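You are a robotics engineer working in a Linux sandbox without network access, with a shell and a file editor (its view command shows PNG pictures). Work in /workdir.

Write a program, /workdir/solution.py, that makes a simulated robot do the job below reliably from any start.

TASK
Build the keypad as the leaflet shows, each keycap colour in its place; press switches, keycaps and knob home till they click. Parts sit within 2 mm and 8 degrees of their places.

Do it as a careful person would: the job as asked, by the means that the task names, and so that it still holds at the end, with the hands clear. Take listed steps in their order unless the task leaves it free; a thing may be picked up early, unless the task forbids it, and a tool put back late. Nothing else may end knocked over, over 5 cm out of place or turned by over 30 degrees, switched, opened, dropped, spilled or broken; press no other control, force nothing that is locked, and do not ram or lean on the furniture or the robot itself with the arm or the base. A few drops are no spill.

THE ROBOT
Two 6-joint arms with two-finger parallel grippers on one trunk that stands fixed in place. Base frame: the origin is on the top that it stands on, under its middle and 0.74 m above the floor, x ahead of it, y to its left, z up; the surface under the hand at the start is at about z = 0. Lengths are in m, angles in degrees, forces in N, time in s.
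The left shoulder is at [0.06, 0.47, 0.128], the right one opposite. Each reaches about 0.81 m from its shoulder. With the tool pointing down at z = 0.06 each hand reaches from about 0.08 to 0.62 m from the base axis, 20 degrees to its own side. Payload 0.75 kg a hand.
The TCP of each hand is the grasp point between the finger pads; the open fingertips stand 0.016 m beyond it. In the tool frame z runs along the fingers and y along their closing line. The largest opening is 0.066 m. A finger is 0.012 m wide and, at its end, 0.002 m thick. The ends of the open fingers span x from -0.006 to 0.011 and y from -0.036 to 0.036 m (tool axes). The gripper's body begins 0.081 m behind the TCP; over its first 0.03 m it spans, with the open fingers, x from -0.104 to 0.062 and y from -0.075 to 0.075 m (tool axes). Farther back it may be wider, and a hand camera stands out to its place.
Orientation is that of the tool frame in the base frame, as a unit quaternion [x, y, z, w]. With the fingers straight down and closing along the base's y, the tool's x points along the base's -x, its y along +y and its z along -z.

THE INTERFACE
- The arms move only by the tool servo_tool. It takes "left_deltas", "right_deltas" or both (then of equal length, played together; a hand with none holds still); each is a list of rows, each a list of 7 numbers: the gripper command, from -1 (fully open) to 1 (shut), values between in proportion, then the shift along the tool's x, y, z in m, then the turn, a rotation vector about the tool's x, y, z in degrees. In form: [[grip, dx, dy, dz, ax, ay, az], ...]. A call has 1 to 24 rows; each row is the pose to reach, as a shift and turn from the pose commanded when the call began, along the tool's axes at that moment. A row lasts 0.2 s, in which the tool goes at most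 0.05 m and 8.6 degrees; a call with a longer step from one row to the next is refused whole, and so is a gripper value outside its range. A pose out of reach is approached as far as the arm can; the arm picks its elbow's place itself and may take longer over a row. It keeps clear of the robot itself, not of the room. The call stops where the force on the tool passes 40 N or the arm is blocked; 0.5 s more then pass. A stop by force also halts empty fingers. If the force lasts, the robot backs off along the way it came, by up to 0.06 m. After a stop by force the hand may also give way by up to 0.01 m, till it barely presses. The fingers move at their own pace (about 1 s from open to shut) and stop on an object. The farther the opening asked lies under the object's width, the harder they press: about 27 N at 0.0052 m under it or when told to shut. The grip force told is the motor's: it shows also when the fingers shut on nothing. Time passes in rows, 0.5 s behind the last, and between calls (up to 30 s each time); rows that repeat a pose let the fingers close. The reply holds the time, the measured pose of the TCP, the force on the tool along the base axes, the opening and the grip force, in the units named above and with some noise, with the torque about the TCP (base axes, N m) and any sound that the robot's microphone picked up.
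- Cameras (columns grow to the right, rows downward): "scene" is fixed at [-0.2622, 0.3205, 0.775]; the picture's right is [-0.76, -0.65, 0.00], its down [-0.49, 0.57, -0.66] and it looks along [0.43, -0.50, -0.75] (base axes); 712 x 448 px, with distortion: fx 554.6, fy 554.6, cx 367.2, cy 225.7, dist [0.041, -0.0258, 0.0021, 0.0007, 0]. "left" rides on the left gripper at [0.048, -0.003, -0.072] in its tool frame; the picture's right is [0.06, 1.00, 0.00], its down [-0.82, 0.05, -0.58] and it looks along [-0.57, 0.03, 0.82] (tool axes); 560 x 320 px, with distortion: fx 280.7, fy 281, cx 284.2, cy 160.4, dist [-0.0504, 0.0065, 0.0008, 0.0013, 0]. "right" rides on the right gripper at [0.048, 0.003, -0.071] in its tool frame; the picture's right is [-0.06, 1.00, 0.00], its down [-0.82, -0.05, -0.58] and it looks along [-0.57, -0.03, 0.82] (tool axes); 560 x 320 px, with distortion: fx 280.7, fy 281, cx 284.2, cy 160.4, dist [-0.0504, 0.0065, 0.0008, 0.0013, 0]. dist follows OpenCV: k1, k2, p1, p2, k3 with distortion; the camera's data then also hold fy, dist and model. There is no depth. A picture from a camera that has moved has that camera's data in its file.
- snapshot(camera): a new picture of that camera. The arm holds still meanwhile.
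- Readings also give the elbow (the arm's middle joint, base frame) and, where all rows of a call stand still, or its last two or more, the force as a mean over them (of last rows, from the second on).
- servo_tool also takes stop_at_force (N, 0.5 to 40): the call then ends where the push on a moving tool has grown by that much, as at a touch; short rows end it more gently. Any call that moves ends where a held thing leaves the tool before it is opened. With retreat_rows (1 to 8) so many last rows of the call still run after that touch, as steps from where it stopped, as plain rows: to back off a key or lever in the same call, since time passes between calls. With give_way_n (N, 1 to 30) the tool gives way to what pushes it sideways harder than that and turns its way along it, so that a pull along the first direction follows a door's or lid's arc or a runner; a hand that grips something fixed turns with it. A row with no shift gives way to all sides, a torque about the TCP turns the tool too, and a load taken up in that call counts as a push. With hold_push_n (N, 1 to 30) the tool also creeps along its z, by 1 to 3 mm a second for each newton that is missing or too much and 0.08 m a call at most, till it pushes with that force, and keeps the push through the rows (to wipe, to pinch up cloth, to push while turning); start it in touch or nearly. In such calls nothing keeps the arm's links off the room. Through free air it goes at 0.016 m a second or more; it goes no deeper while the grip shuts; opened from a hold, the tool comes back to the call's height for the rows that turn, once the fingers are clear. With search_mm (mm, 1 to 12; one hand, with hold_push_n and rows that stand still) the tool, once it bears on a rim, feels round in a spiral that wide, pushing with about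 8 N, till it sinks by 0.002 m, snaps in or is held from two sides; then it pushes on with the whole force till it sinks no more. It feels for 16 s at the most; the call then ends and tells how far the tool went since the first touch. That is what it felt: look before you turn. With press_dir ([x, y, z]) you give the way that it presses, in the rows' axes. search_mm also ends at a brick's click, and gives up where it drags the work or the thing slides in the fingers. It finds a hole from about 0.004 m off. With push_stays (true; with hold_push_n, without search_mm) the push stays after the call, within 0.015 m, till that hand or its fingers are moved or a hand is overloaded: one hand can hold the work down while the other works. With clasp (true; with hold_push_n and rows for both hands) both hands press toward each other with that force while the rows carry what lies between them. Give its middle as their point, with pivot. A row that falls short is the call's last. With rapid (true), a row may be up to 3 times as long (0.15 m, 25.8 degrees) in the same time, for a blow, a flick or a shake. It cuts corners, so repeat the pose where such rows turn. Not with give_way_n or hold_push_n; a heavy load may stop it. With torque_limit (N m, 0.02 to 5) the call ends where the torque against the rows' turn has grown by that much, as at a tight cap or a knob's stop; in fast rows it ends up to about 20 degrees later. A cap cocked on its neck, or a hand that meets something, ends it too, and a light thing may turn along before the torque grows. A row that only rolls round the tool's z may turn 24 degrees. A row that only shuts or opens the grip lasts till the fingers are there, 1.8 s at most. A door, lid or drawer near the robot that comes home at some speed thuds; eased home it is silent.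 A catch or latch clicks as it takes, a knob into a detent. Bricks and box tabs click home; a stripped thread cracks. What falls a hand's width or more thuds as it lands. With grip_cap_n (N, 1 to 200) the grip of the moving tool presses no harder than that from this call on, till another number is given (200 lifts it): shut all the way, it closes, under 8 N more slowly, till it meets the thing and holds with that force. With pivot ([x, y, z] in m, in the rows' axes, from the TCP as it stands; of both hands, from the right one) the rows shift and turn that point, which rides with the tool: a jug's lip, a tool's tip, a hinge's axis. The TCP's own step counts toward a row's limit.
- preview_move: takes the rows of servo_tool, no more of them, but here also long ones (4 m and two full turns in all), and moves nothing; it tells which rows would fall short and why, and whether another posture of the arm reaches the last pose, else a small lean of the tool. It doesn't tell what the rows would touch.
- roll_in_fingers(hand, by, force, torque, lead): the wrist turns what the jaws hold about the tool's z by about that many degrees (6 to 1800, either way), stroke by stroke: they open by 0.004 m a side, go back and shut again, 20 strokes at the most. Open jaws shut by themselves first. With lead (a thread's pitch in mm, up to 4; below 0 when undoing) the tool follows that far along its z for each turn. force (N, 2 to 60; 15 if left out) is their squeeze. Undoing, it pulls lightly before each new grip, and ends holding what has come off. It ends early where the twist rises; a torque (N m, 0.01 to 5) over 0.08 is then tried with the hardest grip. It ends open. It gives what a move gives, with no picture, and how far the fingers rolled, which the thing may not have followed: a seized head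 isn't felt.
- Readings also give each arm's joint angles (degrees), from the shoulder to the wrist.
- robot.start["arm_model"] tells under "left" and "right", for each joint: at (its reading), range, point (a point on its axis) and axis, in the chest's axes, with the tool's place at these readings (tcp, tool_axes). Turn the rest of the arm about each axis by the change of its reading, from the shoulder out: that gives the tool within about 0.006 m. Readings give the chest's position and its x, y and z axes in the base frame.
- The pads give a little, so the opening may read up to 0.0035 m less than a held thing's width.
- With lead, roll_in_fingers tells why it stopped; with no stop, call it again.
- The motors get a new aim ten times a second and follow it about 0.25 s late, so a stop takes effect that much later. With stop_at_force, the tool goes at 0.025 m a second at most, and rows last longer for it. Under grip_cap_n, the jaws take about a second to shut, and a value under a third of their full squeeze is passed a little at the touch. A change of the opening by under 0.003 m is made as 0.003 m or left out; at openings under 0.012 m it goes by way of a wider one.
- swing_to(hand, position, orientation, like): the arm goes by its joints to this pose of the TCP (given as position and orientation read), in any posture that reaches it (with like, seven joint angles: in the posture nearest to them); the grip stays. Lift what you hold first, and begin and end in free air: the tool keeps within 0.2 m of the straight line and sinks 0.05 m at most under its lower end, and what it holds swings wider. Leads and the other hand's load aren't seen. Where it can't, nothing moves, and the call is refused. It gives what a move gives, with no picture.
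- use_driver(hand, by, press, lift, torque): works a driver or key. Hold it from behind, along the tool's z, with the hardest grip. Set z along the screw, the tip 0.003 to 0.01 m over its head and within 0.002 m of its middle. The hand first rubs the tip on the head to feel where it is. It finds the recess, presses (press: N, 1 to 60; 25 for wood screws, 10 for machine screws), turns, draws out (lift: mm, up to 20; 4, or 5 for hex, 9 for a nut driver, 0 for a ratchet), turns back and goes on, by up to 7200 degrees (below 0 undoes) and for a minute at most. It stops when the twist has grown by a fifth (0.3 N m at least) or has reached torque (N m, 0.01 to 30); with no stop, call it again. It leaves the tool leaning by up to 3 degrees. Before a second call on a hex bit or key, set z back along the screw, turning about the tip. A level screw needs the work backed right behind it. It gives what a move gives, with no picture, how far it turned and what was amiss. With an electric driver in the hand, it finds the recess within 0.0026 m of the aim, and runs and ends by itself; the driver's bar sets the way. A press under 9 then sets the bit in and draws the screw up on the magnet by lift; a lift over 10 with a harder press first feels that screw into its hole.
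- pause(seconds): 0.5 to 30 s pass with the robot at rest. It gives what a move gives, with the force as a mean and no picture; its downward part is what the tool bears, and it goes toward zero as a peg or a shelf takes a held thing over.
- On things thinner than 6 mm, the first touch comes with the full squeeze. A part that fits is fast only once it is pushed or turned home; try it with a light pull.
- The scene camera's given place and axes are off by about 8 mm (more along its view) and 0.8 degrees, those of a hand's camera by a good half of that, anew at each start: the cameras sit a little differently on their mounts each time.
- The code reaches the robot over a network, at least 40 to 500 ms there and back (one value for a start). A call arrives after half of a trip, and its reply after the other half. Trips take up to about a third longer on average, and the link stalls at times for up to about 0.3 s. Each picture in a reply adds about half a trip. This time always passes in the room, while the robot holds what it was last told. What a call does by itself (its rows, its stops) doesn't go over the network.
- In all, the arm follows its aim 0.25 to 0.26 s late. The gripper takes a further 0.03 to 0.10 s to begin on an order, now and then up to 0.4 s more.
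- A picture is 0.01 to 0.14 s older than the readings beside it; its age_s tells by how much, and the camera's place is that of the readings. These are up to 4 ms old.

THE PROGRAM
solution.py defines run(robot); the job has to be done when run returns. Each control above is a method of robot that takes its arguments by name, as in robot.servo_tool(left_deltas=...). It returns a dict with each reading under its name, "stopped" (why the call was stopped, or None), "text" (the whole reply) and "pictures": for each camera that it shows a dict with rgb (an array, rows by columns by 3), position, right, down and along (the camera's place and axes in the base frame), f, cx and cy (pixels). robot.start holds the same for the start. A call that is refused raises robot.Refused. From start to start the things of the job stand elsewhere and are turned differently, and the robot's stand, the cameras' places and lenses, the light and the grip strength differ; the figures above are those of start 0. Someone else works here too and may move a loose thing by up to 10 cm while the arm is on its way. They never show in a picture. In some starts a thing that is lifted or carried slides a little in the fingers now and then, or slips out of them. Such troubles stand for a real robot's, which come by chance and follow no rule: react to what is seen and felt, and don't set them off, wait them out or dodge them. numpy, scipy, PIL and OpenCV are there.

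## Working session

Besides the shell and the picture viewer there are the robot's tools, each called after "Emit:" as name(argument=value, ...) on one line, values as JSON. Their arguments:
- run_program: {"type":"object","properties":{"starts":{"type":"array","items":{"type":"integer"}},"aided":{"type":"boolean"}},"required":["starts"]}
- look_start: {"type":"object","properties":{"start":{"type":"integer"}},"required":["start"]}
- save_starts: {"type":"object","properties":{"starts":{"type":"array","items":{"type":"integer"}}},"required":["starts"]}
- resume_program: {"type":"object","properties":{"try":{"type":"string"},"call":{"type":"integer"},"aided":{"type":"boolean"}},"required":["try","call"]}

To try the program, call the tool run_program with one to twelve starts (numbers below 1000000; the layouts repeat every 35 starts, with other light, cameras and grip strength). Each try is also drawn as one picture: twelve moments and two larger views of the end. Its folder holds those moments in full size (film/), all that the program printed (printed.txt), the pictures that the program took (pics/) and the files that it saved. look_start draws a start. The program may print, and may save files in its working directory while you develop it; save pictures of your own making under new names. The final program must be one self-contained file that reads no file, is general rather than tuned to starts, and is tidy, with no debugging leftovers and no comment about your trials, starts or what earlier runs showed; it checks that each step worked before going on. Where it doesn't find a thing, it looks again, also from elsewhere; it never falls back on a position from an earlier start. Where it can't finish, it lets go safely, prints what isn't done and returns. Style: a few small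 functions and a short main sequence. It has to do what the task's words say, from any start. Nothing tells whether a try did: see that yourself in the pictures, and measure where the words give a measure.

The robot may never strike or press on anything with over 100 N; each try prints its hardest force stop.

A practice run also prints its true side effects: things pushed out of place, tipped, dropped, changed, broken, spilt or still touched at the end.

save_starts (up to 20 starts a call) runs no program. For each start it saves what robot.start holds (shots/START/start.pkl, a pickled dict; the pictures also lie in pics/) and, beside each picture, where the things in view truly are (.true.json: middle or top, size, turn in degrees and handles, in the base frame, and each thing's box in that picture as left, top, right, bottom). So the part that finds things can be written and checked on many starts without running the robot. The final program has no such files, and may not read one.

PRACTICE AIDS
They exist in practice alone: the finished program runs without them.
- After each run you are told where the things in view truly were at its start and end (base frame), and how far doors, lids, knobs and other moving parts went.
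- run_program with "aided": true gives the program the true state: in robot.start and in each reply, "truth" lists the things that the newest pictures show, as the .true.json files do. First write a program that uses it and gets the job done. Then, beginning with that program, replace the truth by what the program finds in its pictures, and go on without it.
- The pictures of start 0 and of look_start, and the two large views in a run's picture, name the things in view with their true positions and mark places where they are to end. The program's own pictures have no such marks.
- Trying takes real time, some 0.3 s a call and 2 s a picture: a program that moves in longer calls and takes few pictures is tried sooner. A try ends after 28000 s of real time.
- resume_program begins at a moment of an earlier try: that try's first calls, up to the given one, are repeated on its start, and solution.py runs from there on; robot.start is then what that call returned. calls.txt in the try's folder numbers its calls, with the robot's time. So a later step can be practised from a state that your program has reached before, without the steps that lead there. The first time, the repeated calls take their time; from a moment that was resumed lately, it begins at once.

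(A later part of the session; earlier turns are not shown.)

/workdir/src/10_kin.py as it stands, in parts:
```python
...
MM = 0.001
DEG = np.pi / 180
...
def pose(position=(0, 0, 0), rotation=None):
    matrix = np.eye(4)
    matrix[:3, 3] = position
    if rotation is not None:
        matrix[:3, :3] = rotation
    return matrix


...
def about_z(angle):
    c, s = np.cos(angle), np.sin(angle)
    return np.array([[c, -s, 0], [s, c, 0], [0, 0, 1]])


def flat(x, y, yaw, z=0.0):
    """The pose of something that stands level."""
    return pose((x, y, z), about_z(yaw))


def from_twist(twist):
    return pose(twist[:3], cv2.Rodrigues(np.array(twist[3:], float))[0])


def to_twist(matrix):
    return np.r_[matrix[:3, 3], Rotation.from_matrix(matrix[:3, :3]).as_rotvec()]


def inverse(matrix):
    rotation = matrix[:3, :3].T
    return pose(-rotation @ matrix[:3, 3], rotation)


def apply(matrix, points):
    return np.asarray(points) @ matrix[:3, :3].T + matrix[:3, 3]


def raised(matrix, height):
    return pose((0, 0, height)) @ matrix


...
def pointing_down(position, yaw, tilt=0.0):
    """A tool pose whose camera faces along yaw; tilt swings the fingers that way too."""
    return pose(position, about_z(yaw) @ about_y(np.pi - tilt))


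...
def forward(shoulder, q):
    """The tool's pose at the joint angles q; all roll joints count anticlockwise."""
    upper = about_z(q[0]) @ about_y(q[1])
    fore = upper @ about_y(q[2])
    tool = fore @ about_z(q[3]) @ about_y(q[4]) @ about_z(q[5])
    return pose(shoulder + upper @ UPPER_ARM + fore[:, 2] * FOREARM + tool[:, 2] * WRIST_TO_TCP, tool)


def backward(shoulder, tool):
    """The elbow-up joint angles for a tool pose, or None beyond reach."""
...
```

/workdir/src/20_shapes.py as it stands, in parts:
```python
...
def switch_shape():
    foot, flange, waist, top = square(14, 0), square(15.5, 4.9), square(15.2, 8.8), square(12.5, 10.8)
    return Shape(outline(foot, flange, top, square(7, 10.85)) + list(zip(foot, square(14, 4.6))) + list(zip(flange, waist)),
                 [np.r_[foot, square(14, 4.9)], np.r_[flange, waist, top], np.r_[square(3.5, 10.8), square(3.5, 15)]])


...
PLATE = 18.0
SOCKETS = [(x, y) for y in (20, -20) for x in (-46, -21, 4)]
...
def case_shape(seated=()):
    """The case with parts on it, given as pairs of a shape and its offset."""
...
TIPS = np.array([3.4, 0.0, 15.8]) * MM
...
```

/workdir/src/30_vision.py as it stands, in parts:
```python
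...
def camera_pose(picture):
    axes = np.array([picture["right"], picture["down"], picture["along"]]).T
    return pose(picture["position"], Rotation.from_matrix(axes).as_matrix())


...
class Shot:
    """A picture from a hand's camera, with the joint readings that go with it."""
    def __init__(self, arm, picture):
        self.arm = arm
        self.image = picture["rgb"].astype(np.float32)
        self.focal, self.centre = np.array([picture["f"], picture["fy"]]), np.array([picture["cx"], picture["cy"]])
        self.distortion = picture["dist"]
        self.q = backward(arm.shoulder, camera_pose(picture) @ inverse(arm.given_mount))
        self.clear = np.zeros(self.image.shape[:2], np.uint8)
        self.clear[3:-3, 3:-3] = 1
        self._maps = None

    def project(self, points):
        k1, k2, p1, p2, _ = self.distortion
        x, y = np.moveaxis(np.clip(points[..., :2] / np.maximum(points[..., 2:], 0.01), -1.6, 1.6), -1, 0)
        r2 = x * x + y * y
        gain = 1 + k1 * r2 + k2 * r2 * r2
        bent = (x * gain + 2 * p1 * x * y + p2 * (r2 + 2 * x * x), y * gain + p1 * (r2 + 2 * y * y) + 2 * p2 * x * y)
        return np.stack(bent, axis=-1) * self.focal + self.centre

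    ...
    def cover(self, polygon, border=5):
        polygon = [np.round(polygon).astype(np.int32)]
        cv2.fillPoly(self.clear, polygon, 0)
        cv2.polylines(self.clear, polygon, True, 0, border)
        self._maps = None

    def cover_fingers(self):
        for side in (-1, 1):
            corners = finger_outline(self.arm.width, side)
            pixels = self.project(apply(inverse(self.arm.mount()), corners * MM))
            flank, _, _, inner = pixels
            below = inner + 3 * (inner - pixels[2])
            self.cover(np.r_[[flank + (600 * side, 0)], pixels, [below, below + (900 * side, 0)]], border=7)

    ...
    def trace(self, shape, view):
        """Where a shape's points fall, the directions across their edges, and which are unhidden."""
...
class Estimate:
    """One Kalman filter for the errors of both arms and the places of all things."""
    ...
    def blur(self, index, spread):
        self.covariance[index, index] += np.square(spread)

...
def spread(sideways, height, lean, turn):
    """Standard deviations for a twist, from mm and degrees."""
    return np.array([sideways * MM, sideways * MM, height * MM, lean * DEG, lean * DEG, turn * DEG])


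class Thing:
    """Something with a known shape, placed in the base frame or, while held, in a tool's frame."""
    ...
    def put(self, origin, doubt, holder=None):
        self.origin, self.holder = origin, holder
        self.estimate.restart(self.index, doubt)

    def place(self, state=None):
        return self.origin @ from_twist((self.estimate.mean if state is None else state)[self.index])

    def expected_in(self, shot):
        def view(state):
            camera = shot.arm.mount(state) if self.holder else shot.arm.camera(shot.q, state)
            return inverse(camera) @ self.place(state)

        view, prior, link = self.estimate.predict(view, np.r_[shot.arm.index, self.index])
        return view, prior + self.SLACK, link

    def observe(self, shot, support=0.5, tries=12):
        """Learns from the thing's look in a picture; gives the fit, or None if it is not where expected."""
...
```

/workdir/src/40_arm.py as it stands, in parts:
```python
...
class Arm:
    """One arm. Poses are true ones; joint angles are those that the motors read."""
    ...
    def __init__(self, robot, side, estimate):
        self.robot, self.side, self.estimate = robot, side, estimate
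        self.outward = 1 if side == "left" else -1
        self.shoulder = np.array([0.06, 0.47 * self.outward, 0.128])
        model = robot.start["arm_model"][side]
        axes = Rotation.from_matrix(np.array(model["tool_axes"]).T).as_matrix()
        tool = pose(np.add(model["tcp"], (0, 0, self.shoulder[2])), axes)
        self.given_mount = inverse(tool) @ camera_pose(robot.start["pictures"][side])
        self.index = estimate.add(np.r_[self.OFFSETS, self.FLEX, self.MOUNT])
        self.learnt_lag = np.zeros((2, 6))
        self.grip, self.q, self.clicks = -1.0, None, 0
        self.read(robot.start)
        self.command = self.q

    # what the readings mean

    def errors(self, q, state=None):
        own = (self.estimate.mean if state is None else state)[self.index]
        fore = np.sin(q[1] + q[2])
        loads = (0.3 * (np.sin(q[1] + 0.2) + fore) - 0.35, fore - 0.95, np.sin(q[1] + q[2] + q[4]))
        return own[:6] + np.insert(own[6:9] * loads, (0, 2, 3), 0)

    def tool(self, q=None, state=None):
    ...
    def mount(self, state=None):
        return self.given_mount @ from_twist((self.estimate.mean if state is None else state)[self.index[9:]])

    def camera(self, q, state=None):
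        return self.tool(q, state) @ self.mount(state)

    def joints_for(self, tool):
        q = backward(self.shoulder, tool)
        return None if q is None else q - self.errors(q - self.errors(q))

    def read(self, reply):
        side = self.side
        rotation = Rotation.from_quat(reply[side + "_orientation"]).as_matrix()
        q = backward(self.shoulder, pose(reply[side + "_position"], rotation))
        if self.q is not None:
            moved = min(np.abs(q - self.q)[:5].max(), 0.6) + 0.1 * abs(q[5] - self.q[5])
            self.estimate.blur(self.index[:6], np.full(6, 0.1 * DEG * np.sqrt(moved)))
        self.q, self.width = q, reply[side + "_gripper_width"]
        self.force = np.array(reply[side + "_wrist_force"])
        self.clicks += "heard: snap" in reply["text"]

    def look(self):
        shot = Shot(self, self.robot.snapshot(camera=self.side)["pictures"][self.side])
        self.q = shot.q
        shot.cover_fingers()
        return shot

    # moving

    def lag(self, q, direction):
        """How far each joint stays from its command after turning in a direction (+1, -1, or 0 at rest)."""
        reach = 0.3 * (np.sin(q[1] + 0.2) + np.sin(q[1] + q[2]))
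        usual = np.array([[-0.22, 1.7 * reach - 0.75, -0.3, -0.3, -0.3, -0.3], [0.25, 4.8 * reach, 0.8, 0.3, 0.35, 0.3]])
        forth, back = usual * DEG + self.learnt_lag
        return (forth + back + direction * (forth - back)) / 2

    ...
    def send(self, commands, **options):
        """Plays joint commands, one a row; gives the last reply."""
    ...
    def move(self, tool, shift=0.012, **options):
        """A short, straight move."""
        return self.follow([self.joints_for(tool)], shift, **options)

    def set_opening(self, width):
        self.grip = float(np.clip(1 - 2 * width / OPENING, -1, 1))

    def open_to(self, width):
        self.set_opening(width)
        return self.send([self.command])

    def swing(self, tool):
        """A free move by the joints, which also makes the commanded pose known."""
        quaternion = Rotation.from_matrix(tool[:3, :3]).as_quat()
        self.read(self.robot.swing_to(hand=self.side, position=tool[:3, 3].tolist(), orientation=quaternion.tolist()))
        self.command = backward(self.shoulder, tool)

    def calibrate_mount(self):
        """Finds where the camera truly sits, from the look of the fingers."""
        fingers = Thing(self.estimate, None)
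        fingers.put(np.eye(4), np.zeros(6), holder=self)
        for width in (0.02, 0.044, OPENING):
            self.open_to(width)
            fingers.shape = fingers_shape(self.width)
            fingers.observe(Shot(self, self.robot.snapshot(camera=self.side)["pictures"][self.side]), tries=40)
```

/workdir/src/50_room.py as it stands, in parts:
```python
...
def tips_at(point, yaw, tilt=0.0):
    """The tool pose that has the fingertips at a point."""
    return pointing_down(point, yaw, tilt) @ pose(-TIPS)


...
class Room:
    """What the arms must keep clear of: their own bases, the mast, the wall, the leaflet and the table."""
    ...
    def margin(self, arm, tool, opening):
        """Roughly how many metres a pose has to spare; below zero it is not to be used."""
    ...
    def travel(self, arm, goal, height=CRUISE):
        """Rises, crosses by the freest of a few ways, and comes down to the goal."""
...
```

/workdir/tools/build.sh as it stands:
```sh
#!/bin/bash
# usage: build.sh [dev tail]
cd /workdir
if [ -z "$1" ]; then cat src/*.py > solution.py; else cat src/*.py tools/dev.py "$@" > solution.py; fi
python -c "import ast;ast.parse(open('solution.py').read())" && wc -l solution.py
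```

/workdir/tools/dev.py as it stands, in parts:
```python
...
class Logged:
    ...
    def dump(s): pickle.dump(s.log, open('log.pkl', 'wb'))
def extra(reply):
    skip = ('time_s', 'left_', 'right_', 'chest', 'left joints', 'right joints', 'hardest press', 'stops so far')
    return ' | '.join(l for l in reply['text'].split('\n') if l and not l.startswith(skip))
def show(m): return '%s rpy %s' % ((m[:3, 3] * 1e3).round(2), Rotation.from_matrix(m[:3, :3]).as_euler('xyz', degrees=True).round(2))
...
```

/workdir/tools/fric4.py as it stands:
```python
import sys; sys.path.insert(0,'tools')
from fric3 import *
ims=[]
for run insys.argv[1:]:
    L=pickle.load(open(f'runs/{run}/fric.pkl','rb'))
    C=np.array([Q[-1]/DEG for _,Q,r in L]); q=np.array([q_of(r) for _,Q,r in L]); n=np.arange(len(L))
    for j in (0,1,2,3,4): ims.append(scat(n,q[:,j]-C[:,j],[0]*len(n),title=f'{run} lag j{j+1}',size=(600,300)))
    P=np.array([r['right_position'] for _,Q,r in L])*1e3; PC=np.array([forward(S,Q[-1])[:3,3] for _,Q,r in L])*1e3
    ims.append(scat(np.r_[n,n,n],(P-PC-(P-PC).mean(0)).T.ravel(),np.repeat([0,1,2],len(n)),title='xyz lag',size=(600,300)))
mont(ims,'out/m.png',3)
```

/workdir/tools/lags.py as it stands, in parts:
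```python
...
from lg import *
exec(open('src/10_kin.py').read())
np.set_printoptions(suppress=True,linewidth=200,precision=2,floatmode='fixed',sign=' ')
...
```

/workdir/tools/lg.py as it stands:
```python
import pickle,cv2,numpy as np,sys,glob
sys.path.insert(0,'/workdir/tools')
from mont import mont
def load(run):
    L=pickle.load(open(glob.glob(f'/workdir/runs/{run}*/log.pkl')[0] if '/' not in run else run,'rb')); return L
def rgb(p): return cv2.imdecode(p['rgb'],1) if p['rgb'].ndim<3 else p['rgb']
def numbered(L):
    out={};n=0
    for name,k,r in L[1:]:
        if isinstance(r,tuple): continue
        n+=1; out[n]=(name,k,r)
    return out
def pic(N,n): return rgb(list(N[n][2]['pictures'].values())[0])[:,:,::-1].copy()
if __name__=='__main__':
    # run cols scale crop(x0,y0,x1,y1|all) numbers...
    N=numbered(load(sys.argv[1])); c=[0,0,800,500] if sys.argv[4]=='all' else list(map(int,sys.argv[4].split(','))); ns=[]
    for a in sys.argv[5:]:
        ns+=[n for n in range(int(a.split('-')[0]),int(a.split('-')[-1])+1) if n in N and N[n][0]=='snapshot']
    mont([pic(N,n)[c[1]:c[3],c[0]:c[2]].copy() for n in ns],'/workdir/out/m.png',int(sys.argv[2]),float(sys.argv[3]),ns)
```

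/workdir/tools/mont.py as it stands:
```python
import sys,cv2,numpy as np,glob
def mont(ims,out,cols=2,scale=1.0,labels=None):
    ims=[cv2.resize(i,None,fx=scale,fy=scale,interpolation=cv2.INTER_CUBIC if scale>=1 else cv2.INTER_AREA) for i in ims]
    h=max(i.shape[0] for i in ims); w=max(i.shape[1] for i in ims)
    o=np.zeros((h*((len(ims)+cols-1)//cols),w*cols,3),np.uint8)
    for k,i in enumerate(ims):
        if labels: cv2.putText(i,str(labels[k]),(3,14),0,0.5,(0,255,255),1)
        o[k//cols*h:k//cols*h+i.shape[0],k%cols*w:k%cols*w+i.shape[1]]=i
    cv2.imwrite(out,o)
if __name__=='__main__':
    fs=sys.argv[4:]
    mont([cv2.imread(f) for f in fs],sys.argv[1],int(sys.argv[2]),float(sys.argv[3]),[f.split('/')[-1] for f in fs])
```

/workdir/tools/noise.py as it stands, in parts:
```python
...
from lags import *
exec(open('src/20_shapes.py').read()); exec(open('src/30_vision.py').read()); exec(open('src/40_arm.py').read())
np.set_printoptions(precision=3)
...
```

View /workdir/out/m.png

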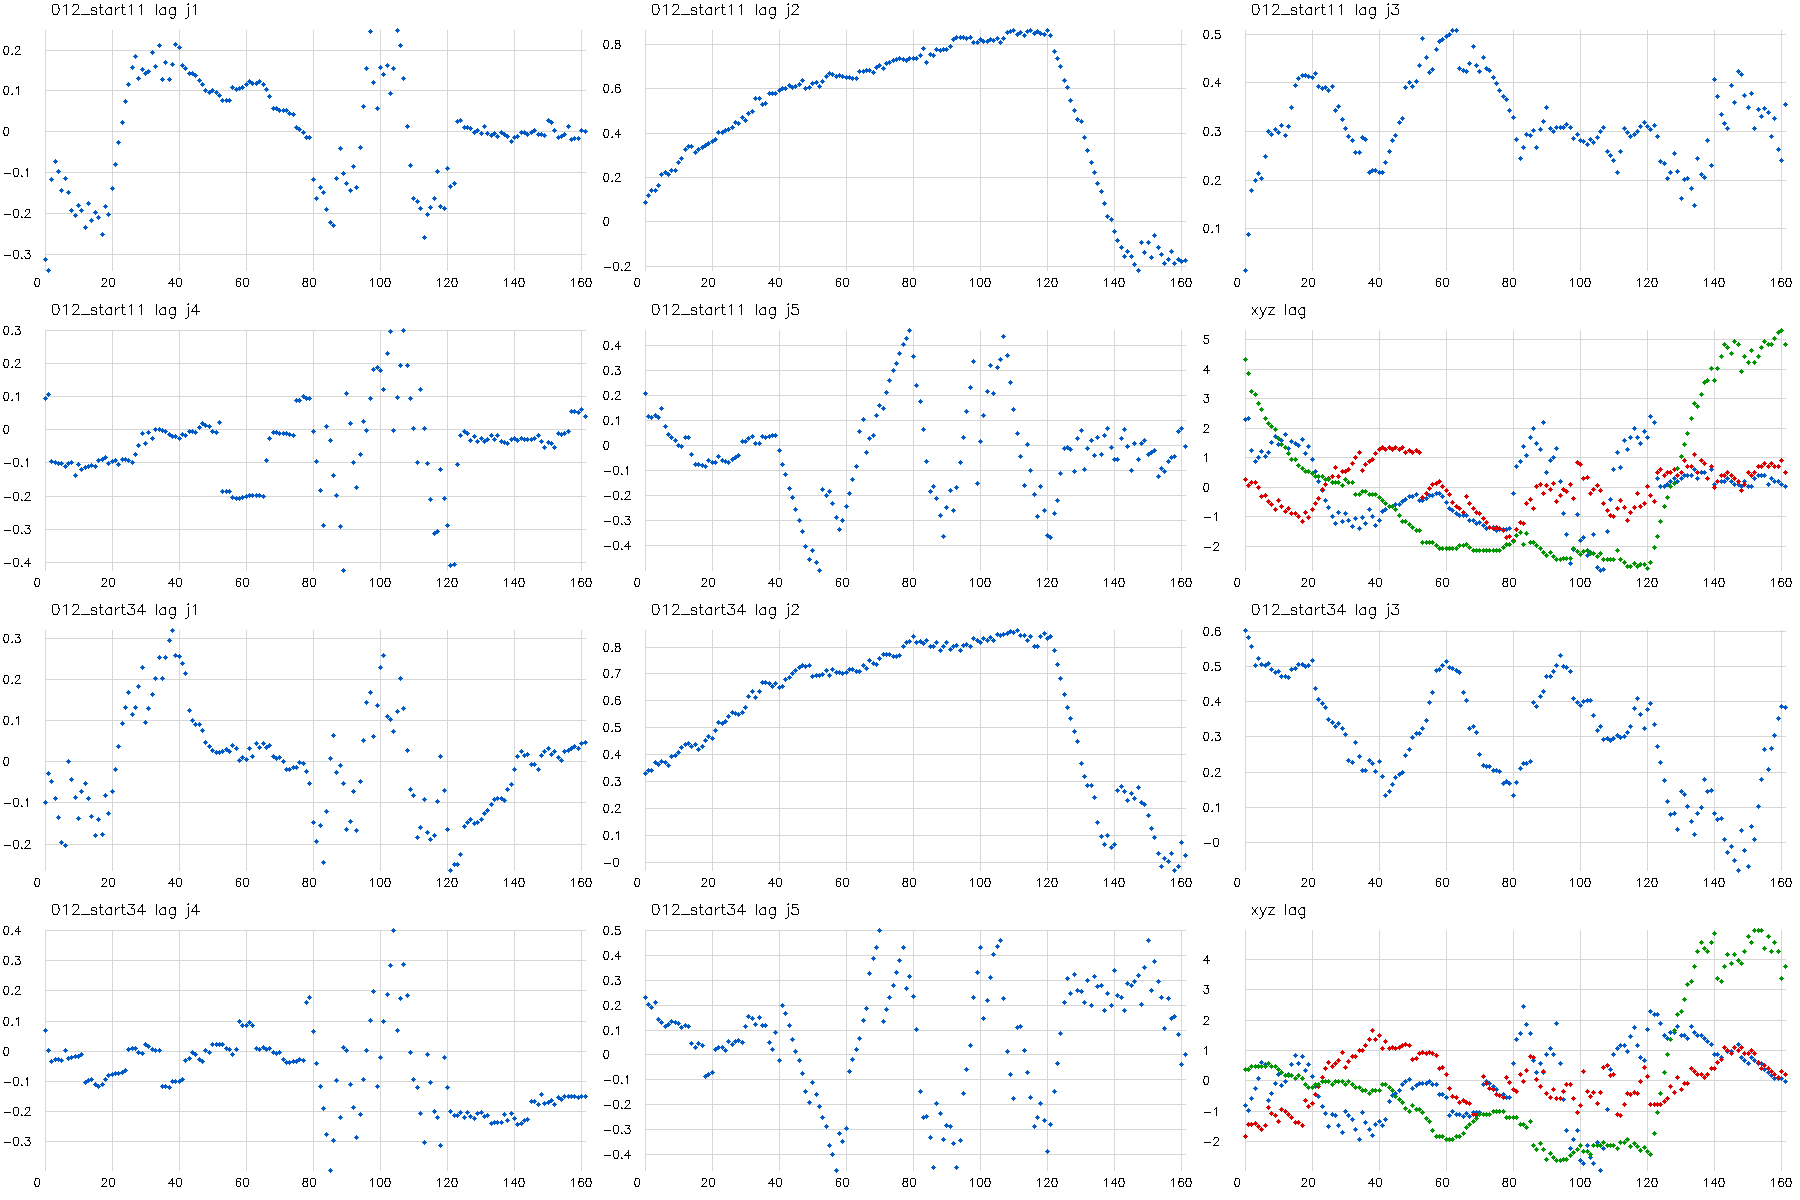

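```bash
cd /workdir && sed -i 's/insys/in sys/' tools/fric4.py && python tools/fric4.py 013_start11 013_start34
```

```text
(no output)
```

View /workdir/out/m.png

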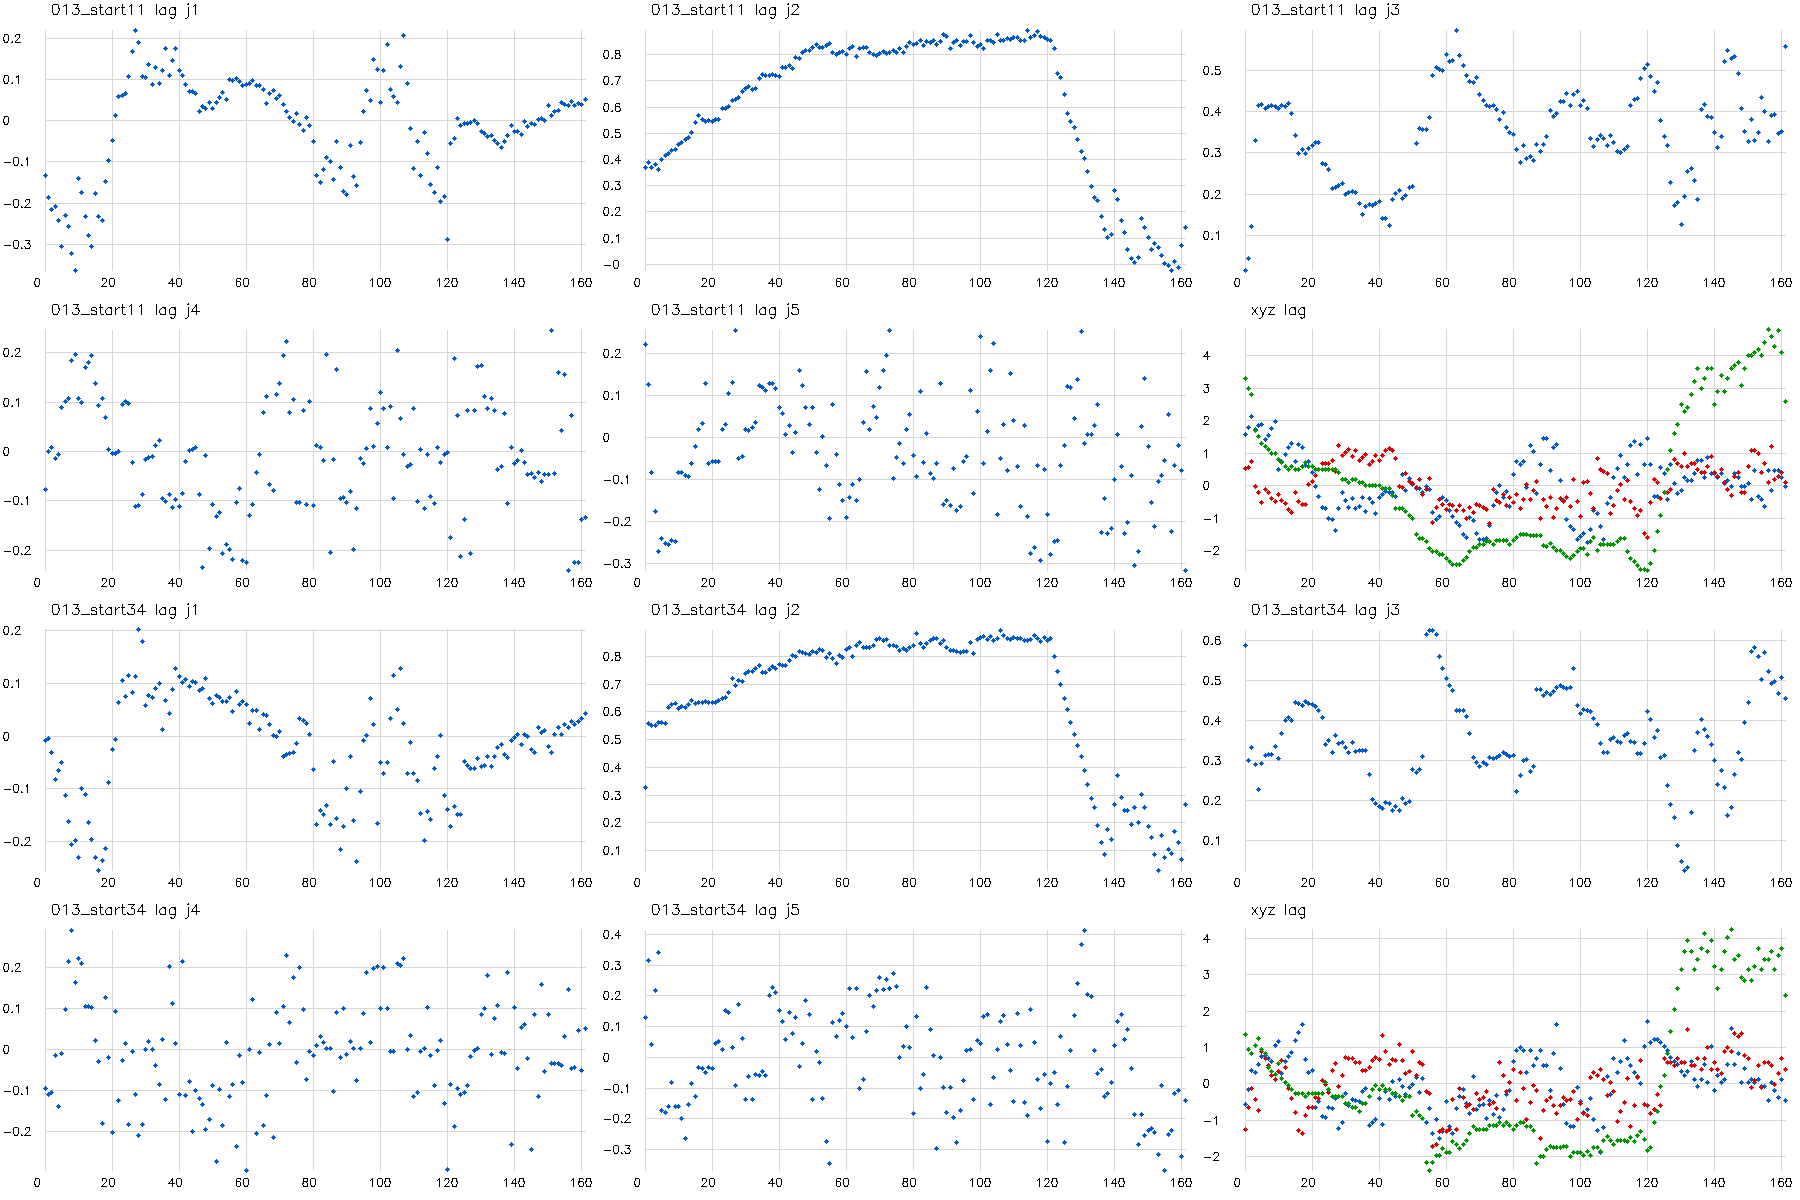

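```bash
cd /workdir && python tools/lg.py 011_start11 4 5 235,30,335,130 27 29 32 34 38 40 46 68 > /dev/null; cp out/m.png out/m1.png;  python tools/lg.py 011_start34 4 5 235,30,335,130 25 27 30 36 58 80 124 184 >/dev/null; python tools/mont.py out/m.png 1 0.9 out/m1.png out/m.png
```

```text
(no output)
```

View /workdir/out/m.png

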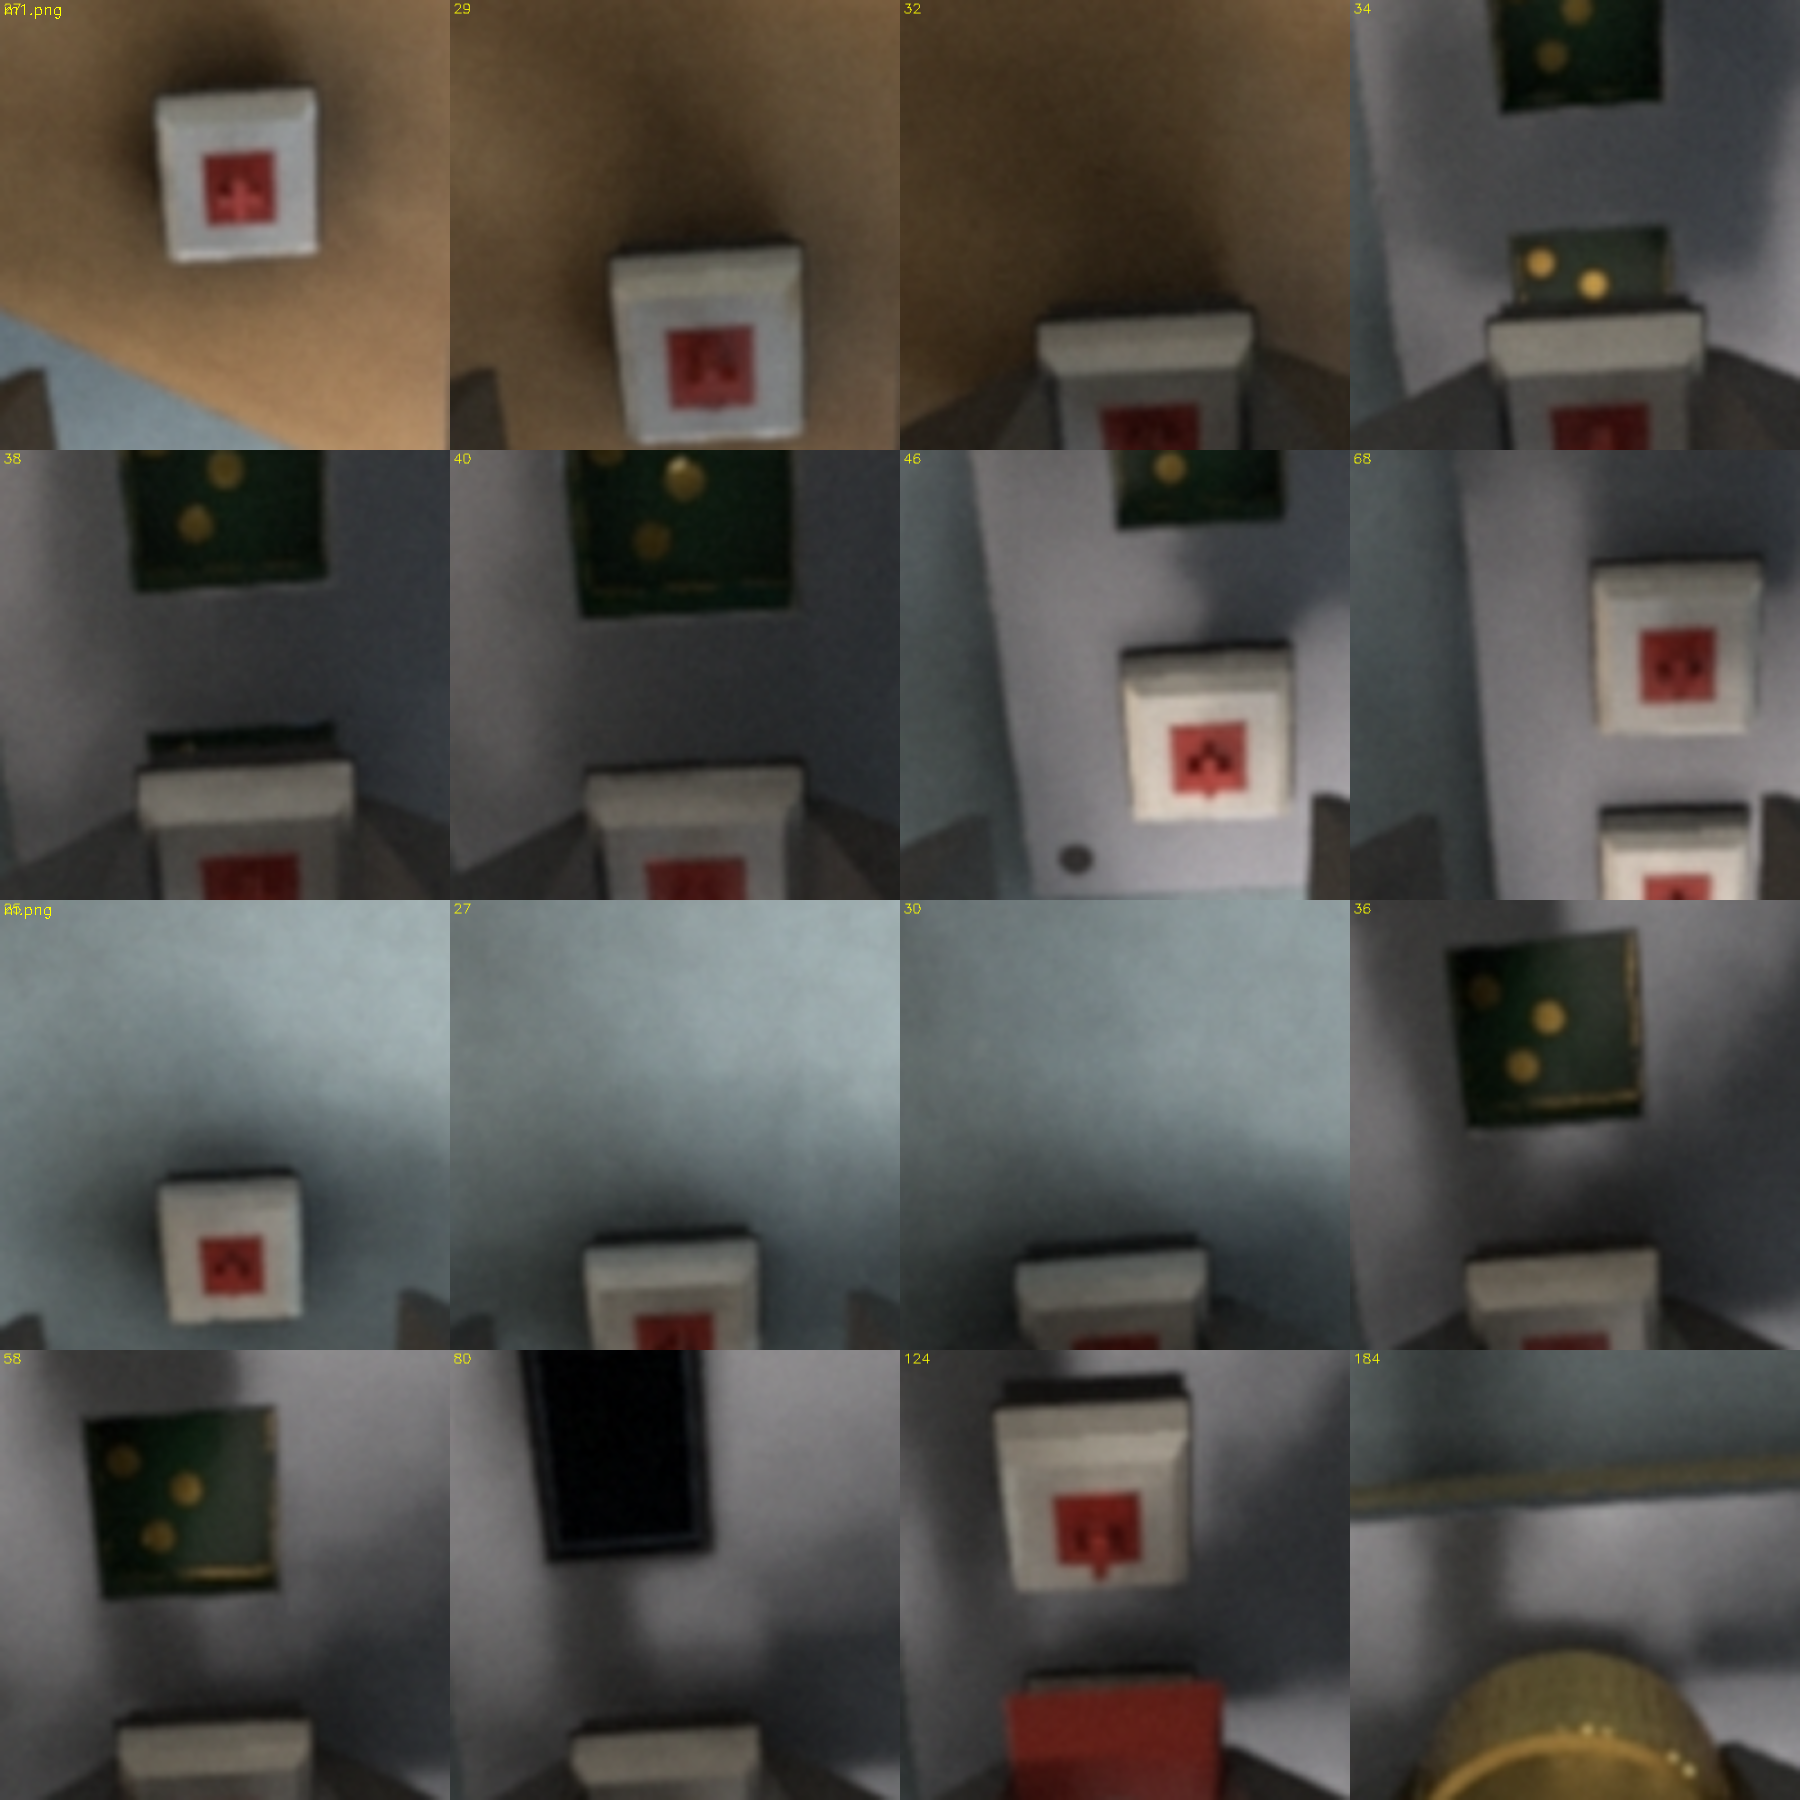

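```bash
cd /workdir && python - <<'E'
s=open('src/40_arm.py').read()
old=s[s.index('        model = robot.start["arm_model"][side]'):s.index('        self.index = estimate.add')]
s=s.replace(old,'')
s=s.replace('''        self.command = self.q

    # what''','''        self.command = self.q
        self.mounts = [inverse(forward(self.shoulder, self.q)) @ camera_pose(robot.start["pictures"][side])]
        self.given_mount = self.mounts[0]

    # what''')
old=s[s.index('        side = self.side\n        rotation'):s.index('        if self.q is not None:')]
s=s.replace(old,'''        side = self.side
        tool = pose(reply[side + "_position"], Rotation.from_quat(reply[side + "_orientation"]).as_matrix())
        q = fused_joints(self.shoulder, np.radians(np.delete(reply[side + "_joint angles"], 2)), tool)
''')
open('src/40_arm.py','w').write(s)
s=open('src/10_kin.py').read()
s+='''

def jacobian(shoulder, q):
    """The tool's twist, in its own axes, for a turn of each joint."""
    back = inverse(forward(shoulder, q))
    return np.array([to_twist(back @ forward(shoulder, q + step)) for step in np.eye(6) * 1e-6]).T / 1e-6


def fused_joints(shoulder, q, tool):
    """The joint angles that agree best with both the rounded joint readings and the tool's reading."""
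    weights = 0.033 * DEG / np.repeat([0.1 * MM, 0.06 * DEG], 3)
    slopes = jacobian(shoulder, q) * weights[:, None]
    miss = weights * to_twist(inverse(forward(shoulder, q)) @ tool)
    return q + np.linalg.solve(slopes.T @ slopes + np.eye(6), slopes.T @ miss)
'''
open('src/10_kin.py','w').write(s)
E
python - <<'E'
import sys; sys.path.insert(0,'/workdir/tools')
from lags import *
import os; os.chdir('/workdir')
for f in ('20_shapes','30_vision','40_arm'): exec(open(f'src/{f}.py').read())
np.set_printoptions(precision=2)
class R: pass
for run in ('011_start11','011_start34','010_start10','010_start4'):
    L=load(run); N=numbered(L); rb=R(); rb.start=L[0][2]; arm=Arm(rb,'right',Estimate()); S=arm.shoulder
    D=[]
    for n in N:
        if N[n][0]=='servo_tool' and n+1 in N and 'right' in N[n+1][2]['pictures']:
            arm.read(N[n][2]); Ts=camera_pose(N[n+1][2]['pictures']['right'])@inverse(arm.given_mount)
            D.append(to_twist(inverse(forward(S,arm.q))@Ts)*([1e3]*3+[57.3]*3))
    x=np.array(D); print(run,np.median(x,0),1.48*np.median(np.abs(x-np.median(x,0)),0)); print(x[:3])
    print(arm.given_mount.round(5)[:3].tolist()); print(L[0][2]['arm_model']['right']['tcp'], L[0][2]['right_position'],L[0][2]['pictures']['right']['position'].tolist())
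E
```

```text
011_start11 [-0.67  0.52  0.18 -0.06  0.03  0.04] [ 0.29  0.22  0.16  0.03  0.03  0.04]
[[-0.34  0.44  0.01  0.00  0.02 -0.00]
 [-0.22  0.53 -0.02 -0.03  0.04  0.00]
 [-0.44  0.49 -0.04 -0.06  0.00  0.08]]
[[-0.05857, -0.8166, -0.57423, 0.04837], [0.99828, -0.04723, -0.03465, 0.0031], [0.00118, -0.57527, 0.81796, -0.0724]]
[0.331, -0.3669, 0.1752] [0.3312, -0.367, 0.3031] [0.2833, -0.3637, 0.3758]
011_start34 [ 0.87  0.15  0.05 -0.05  0.03  0.04] [ 0.24  0.25  0.12  0.04  0.03  0.03]
[[ 0.89 -0.06 -0.13  0.01  0.06  0.03]
 [ 0.90  0.00 -0.09 -0.03  0.08  0.03]
 [ 0.58 -0.40 -0.11 -0.02  0.04  0.01]]
[[-0.05979, -0.81637, -0.57443, 0.04712], [0.99821, -0.04834, -0.03519, 0.0025], [0.00096, -0.5755, 0.8178, -0.07204]]
[0.3055, -0.3801, 0.1598] [0.3057, -0.38, 0.2878] [0.2589, -0.3775, 0.3601]
010_start10 [ 0.24 -0.22  0.16  0.00  0.02  0.03] [ 0.18  0.23  0.16  0.02  0.03  0.04]
[[ 0.31 -0.60  0.13  0.01  0.05  0.05]
 [ 0.39 -0.59  0.14  0.01  0.05  0.05]
 [ 0.53 -0.69  0.24  0.03  0.02  0.05]]
[[-0.05999, -0.8164, -0.57436, 0.04671], [0.9982, -0.04883, -0.03485, 0.00274], [0.0004, -0.57542, 0.81786, -0.07236]]
[0.3068, -0.2847, 0.1925] [0.3067, -0.2847, 0.3204] [0.2606, -0.2816, 0.3931]
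010_start4 [ 0.13 -0.30  0.22 -0.00  0.02  0.03] [ 0.12  0.24  0.17  0.03  0.03  0.05]
[[ 0.05 -0.26  0.37  0.01  0.09 -0.01]
 [ 0.08 -0.37  0.44  0.01  0.11 -0.03]
 [-0.06 -0.45 -0.00 -0.00  0.05  0.03]]
[[-0.06082, -0.81621, -0.57455, 0.04712], [0.99815, -0.04944, -0.03542, 0.00353], [0.00051, -0.57564, 0.8177, -0.07219]]
[0.2585, -0.3289, 0.2082] [0.2587, -0.3288, 0.3361] [0.2121, -0.3252, 0.4086]
```

```bash
cd /workdir && python - <<'E'
s=open('src/40_arm.py').read()
old=s[s.index('        self.mounts = ['):s.index('    # what the readings')]
s=s.replace(old,'''        self.given_mount = inverse(forward(self.shoulder, self.q)) @ camera_pose(robot.start["pictures"][side])
        self.mount_readings = []

''')
old=s[s.index('    def look(self):'):s.index('    # moving')]
s=s.replace(old,'''    def snapshot(self):
        """A picture; its camera's place is read back into joint angles by the usual offset between the two."""
        picture = self.robot.snapshot(camera=self.side)["pictures"][self.side]
        tool = camera_pose(picture) @ inverse(self.given_mount)
        self.mount_readings.append(to_twist(inverse(forward(self.shoulder, self.q)) @ tool))
        self.q = backward(self.shoulder, tool @ inverse(from_twist(np.median(self.mount_readings, axis=0))))
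        return Shot(self, picture)

    def look(self):
        shot = self.snapshot()
        shot.cover_fingers()
        return shot

''')
s=s.replace('fingers.observe(Shot(self, self.robot.snapshot(camera=self.side)["pictures"][self.side]), tries=40)','fingers.observe(self.snapshot(), tries=40)')
s=s.replace('''    def set_opening(''','''    def shift(self, by, rows=2, **options):
        """Moves the command without turning it, which the motors follow most smoothly."""
        start = forward(self.shoulder, self.command)
        return self.send([backward(self.shoulder, pose(by * share) @ start) for share in np.linspace(0, 1, rows + 1)[1:]], **options)

    def set_opening(''')
open('src/40_arm.py','w').write(s)
s=open('src/30_vision.py').read()
s=s.replace("self.q = backward(arm.shoulder, camera_pose(picture) @ inverse(arm.given_mount))","self.q = arm.q")
open('src/30_vision.py','w').write(s)
E
cat > tools/common.py <<'E'
def report(tag, arm, r):
    print('%6.1f' % r['time_s'], tag, 'F', arm.force, 'w', arm.width, r[arm.side + '_finger_force'], extra(r))
class Lab:
    def __init__(s, robot):
        s.robot = robot; s.est = Estimate(); s.arm = Arm(robot, 'right', s.est); left = Arm(robot, 'left', s.est); s.room = Room(); s.seated = []
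        left.swing(pointing_down((.36, .47, .25), 0)); s.arm.swing(pointing_down((.3, -.22, .16), .8)); s.arm.calibrate_mount()
        s.room.leaflet = flat(.405, 0, 0)
        for lf in s.truth():
            if lf['name'] == 'keypad leaflet': s.room.leaflet = flat(*lf['centre'][:2], (lf['yaw'] + 90) * DEG) @ pose((-.0965, 0, 0)); s.room.leaflet_half_width = .22
        s.case = Thing(s.est, case_shape()); s.recase(10); c = s.case.place()[:3, 3]
        az = np.arctan2(c[1] + .47, c[0] - .06)
        for yaw, z, tilt in ((0, .1, 0), (80, .08, -10), (150, .1, 10), (40, .07, 10), (-60, .1, -10), (-140, .08, 0)):
            y = az + yaw * DEG; p = s.case.place()[:3, 3] + [.01 * np.cos(y), .01 * np.sin(y), z]
            if s.room.margin(s.arm, tips_at(p, y, tilt * DEG), .066) < 0: continue
            s.room.travel(s.arm, tips_at(p, y, tilt * DEG)); f = s.case.observe(s.arm.look(), tries=30)
            print('cal', f and (round(f.support, 2), f.twist * [1e3, 1e3, 1e3, 57, 57, 57]), s.est.mean[s.arm.index[:9]] / DEG)
            if not f: s.recase()
    def truth(s): s.robot.snapshot(camera='scene'); return s.robot.last['truth']
    def recase(s, d=5):
        c = [t for t in s.truth() if t['name'] == 'keypad case'][0]; s.case.put(flat(*c['centre'][:2], c['yaw'] * DEG), spread(d, .5, .05, 2)); print('recase')
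    def free(s, name, tilt=0):
        out = []
        for t in s.truth():
            if name in t['name'] and t['centre'][2] < .012 and t['tilt'] < 5 and t['centre'][1] < .2:
                best = (-1, 0)
                for k in range(4):
                    p = tips_at((*t['centre'][:2], .006), t['yaw'] * DEG + k * np.pi / 2, tilt); m = min(s.room.margin(s.arm, p, .04), s.room.margin(s.arm, raised(p, .05), .04))
                    if m > 0: best = max(best, (min(m, .004) + .004 - .001 * abs(s.arm.joints_for(p)[5]), k))
                if best[0] > 0: out.append((t, best[1]))
        return sorted(out, key=lambda o: np.linalg.norm(np.subtract(o[0]['centre'], s.case.place()[:3, 3])))
    def pick(s, name, shape, gz, size, tilt=0):
        arm = s.arm; part = Thing(s.est, shape); f = None
        for _ in range(3):
            fr = s.free(name, tilt)
            if not fr: break
            t, k = fr[0]; print('=====', t['name'], t['centre'])
            part.put(flat(*t['centre'][:2], t['yaw'] * DEG), spread(5, .2, .1, 3))
            grasp = tips_at((0, 0, gz * MM), k * np.pi / 2, tilt)
            arm.set_opening(size + .014)
            s.room.travel(arm, raised(part.place() @ grasp, .04)); f = part.observe(arm.look())
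            if f: break
        if not f: print('lost'); return None
        arm.move(raised(part.place() @ grasp, .012)); f = part.observe(arm.look())
        arm.move(part.place() @ grasp, .004); print('grasp err', show(inverse(part.place() @ grasp) @ arm.tool()))
        held = inverse(arm.tool()) @ part.place(); print('kin hold', show(inverse(held) @ pose(TIPS)))
        report('close', arm, arm.open_to(0))
        part.put(held, spread(1.5, 1, 2, 2), arm); f = part.observe(arm.look()); print('held', f and f.support, show(inverse(part.place()) @ pose(TIPS)))
        return part
def run(robot):
    robot = Logged(robot)
    try: experiment(robot)
    finally: robot.dump()
E
cat > tools/x4.py <<'E'
def experiment(robot):
    lab = Lab(robot); arm, est, case, room = lab.arm, lab.est, lab.case, lab.room; rng = np.random.default_rng(0); views = []
    for name in ('switch', 'keycap', 'knob'):
        fr = lab.free(name)
        if not fr: continue
        t = fr[0][0]; n = 0
        for i in range(200):
            yaw = rng.uniform(-np.pi, np.pi); tilt = (0, 15, 28, 38, -15, 28, 38, 0)[n] * DEG
            p = tips_at(np.r_[t['centre'][:2], .045] + about_z(yaw) @ (.01 - .03 * np.tan(tilt), rng.uniform(-.01, .01), 0), yaw, tilt)
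            if room.margin(arm, p, .066) < 0: continue
            room.travel(arm, p); s = arm.look(); case.observe(s); n += 1
            views.append((name, robot.n, arm.camera(s.q), case.place(), [u for u in robot.last['truth']], arm.mount(), arm.width))
            if n == 8: break
    pickle.dump(views, open('views.pkl', 'wb'))
    shape = switch_shape(); part = lab.pick('switch', shape, 6, .0155); xy = SOCKETS[1]
    socket = lambda: case.place() @ flat(xy[0] * MM, xy[1] * MM, 0, PLATE * MM)
    def goal(turn, h, off=(0, 0)): return socket() @ flat(off[0] * MM, off[1] * MM, turn, h * MM) @ inverse(part.place())
    turn = min([a for a in np.arange(4) * np.pi / 2 if abs((inverse(case.place()) @ goal(a, 0))[1, 1]) > .9], key=lambda a: abs(arm.joints_for(goal(a, 0))[5]))
    def rel(): return inverse(socket()) @ arm.tool() @ part.place() @ flat(0, 0, -turn)
    def sight(tag, own=True):
        s = arm.look(); f = own and part.observe(s)
        s.cover(cv2.convexHull(s.project(apply(part.expected_in(s)[0], np.vstack(shape.solids) * MM)).astype(np.float32))[:, 0])
        g = case.observe(s)
        print(robot.n, tag, f and round(f.support, 2), g and round(g.support, 2), 'rel', show(rel()), 'cam side', (inverse(case.place()) @ arm.tool())[:2, 0].round())
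        return g
    room.travel(arm, goal(turn, 22))
    if not sight('high'): lab.recase(); room.travel(arm, goal(turn, 22)); sight('high')
    side = (inverse(case.place()) @ arm.tool())[:2, 0].round()
    arm.move(goal(turn, 5, (0, 4)), .004); sight('mid', False)
    arm.move(goal(turn, -5, (0, 4)), .002); sight('touch', False); z0 = rel()[2, 3] / MM; guess = -z0 * .5 * -side
    print('z0', z0, 'guess', guess); pokes = []
    for i in range(24):
        off = guess + rng.normal(0, .45, 2)
        arm.move(goal(turn, z0 + 7.5, off), .004); arm.move(goal(turn, z0 + 4.5, off), .001); trace = [rel()[:3, 3] / MM - (*off, z0)]
        for h in (3, 1.7, .6):
            e = np.r_[off, z0 + h] - rel()[:3, 3] / MM; e[2] = min(e[2], -.3)
            arm.shift(case.place()[:3, :3] @ e * MM); trace.append(rel()[:3, 3] / MM - (*off, z0))
        pre = rel()[:3, 3] / MM; r = arm.shift(np.array([0, 0, (z0 - 2.8 - pre[2]) * MM]), 3); post = rel()[:3, 3] / MM
        est.blur(case.index, spread(.3, 0, 0, .2)); sight('', False); seen = rel()[:3, 3] / MM
        print('POKE off', off, 'trace', *trace, 'pre', pre, 'post', post, 'F', arm.force[2], extra(r)); pokes.append((off, trace, pre, post, seen, z0))
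    pickle.dump(pokes, open('pokes.pkl', 'wb'))
E
tools/build.sh tools/common.py tools/x4.py
```

```text
813 solution.py
```

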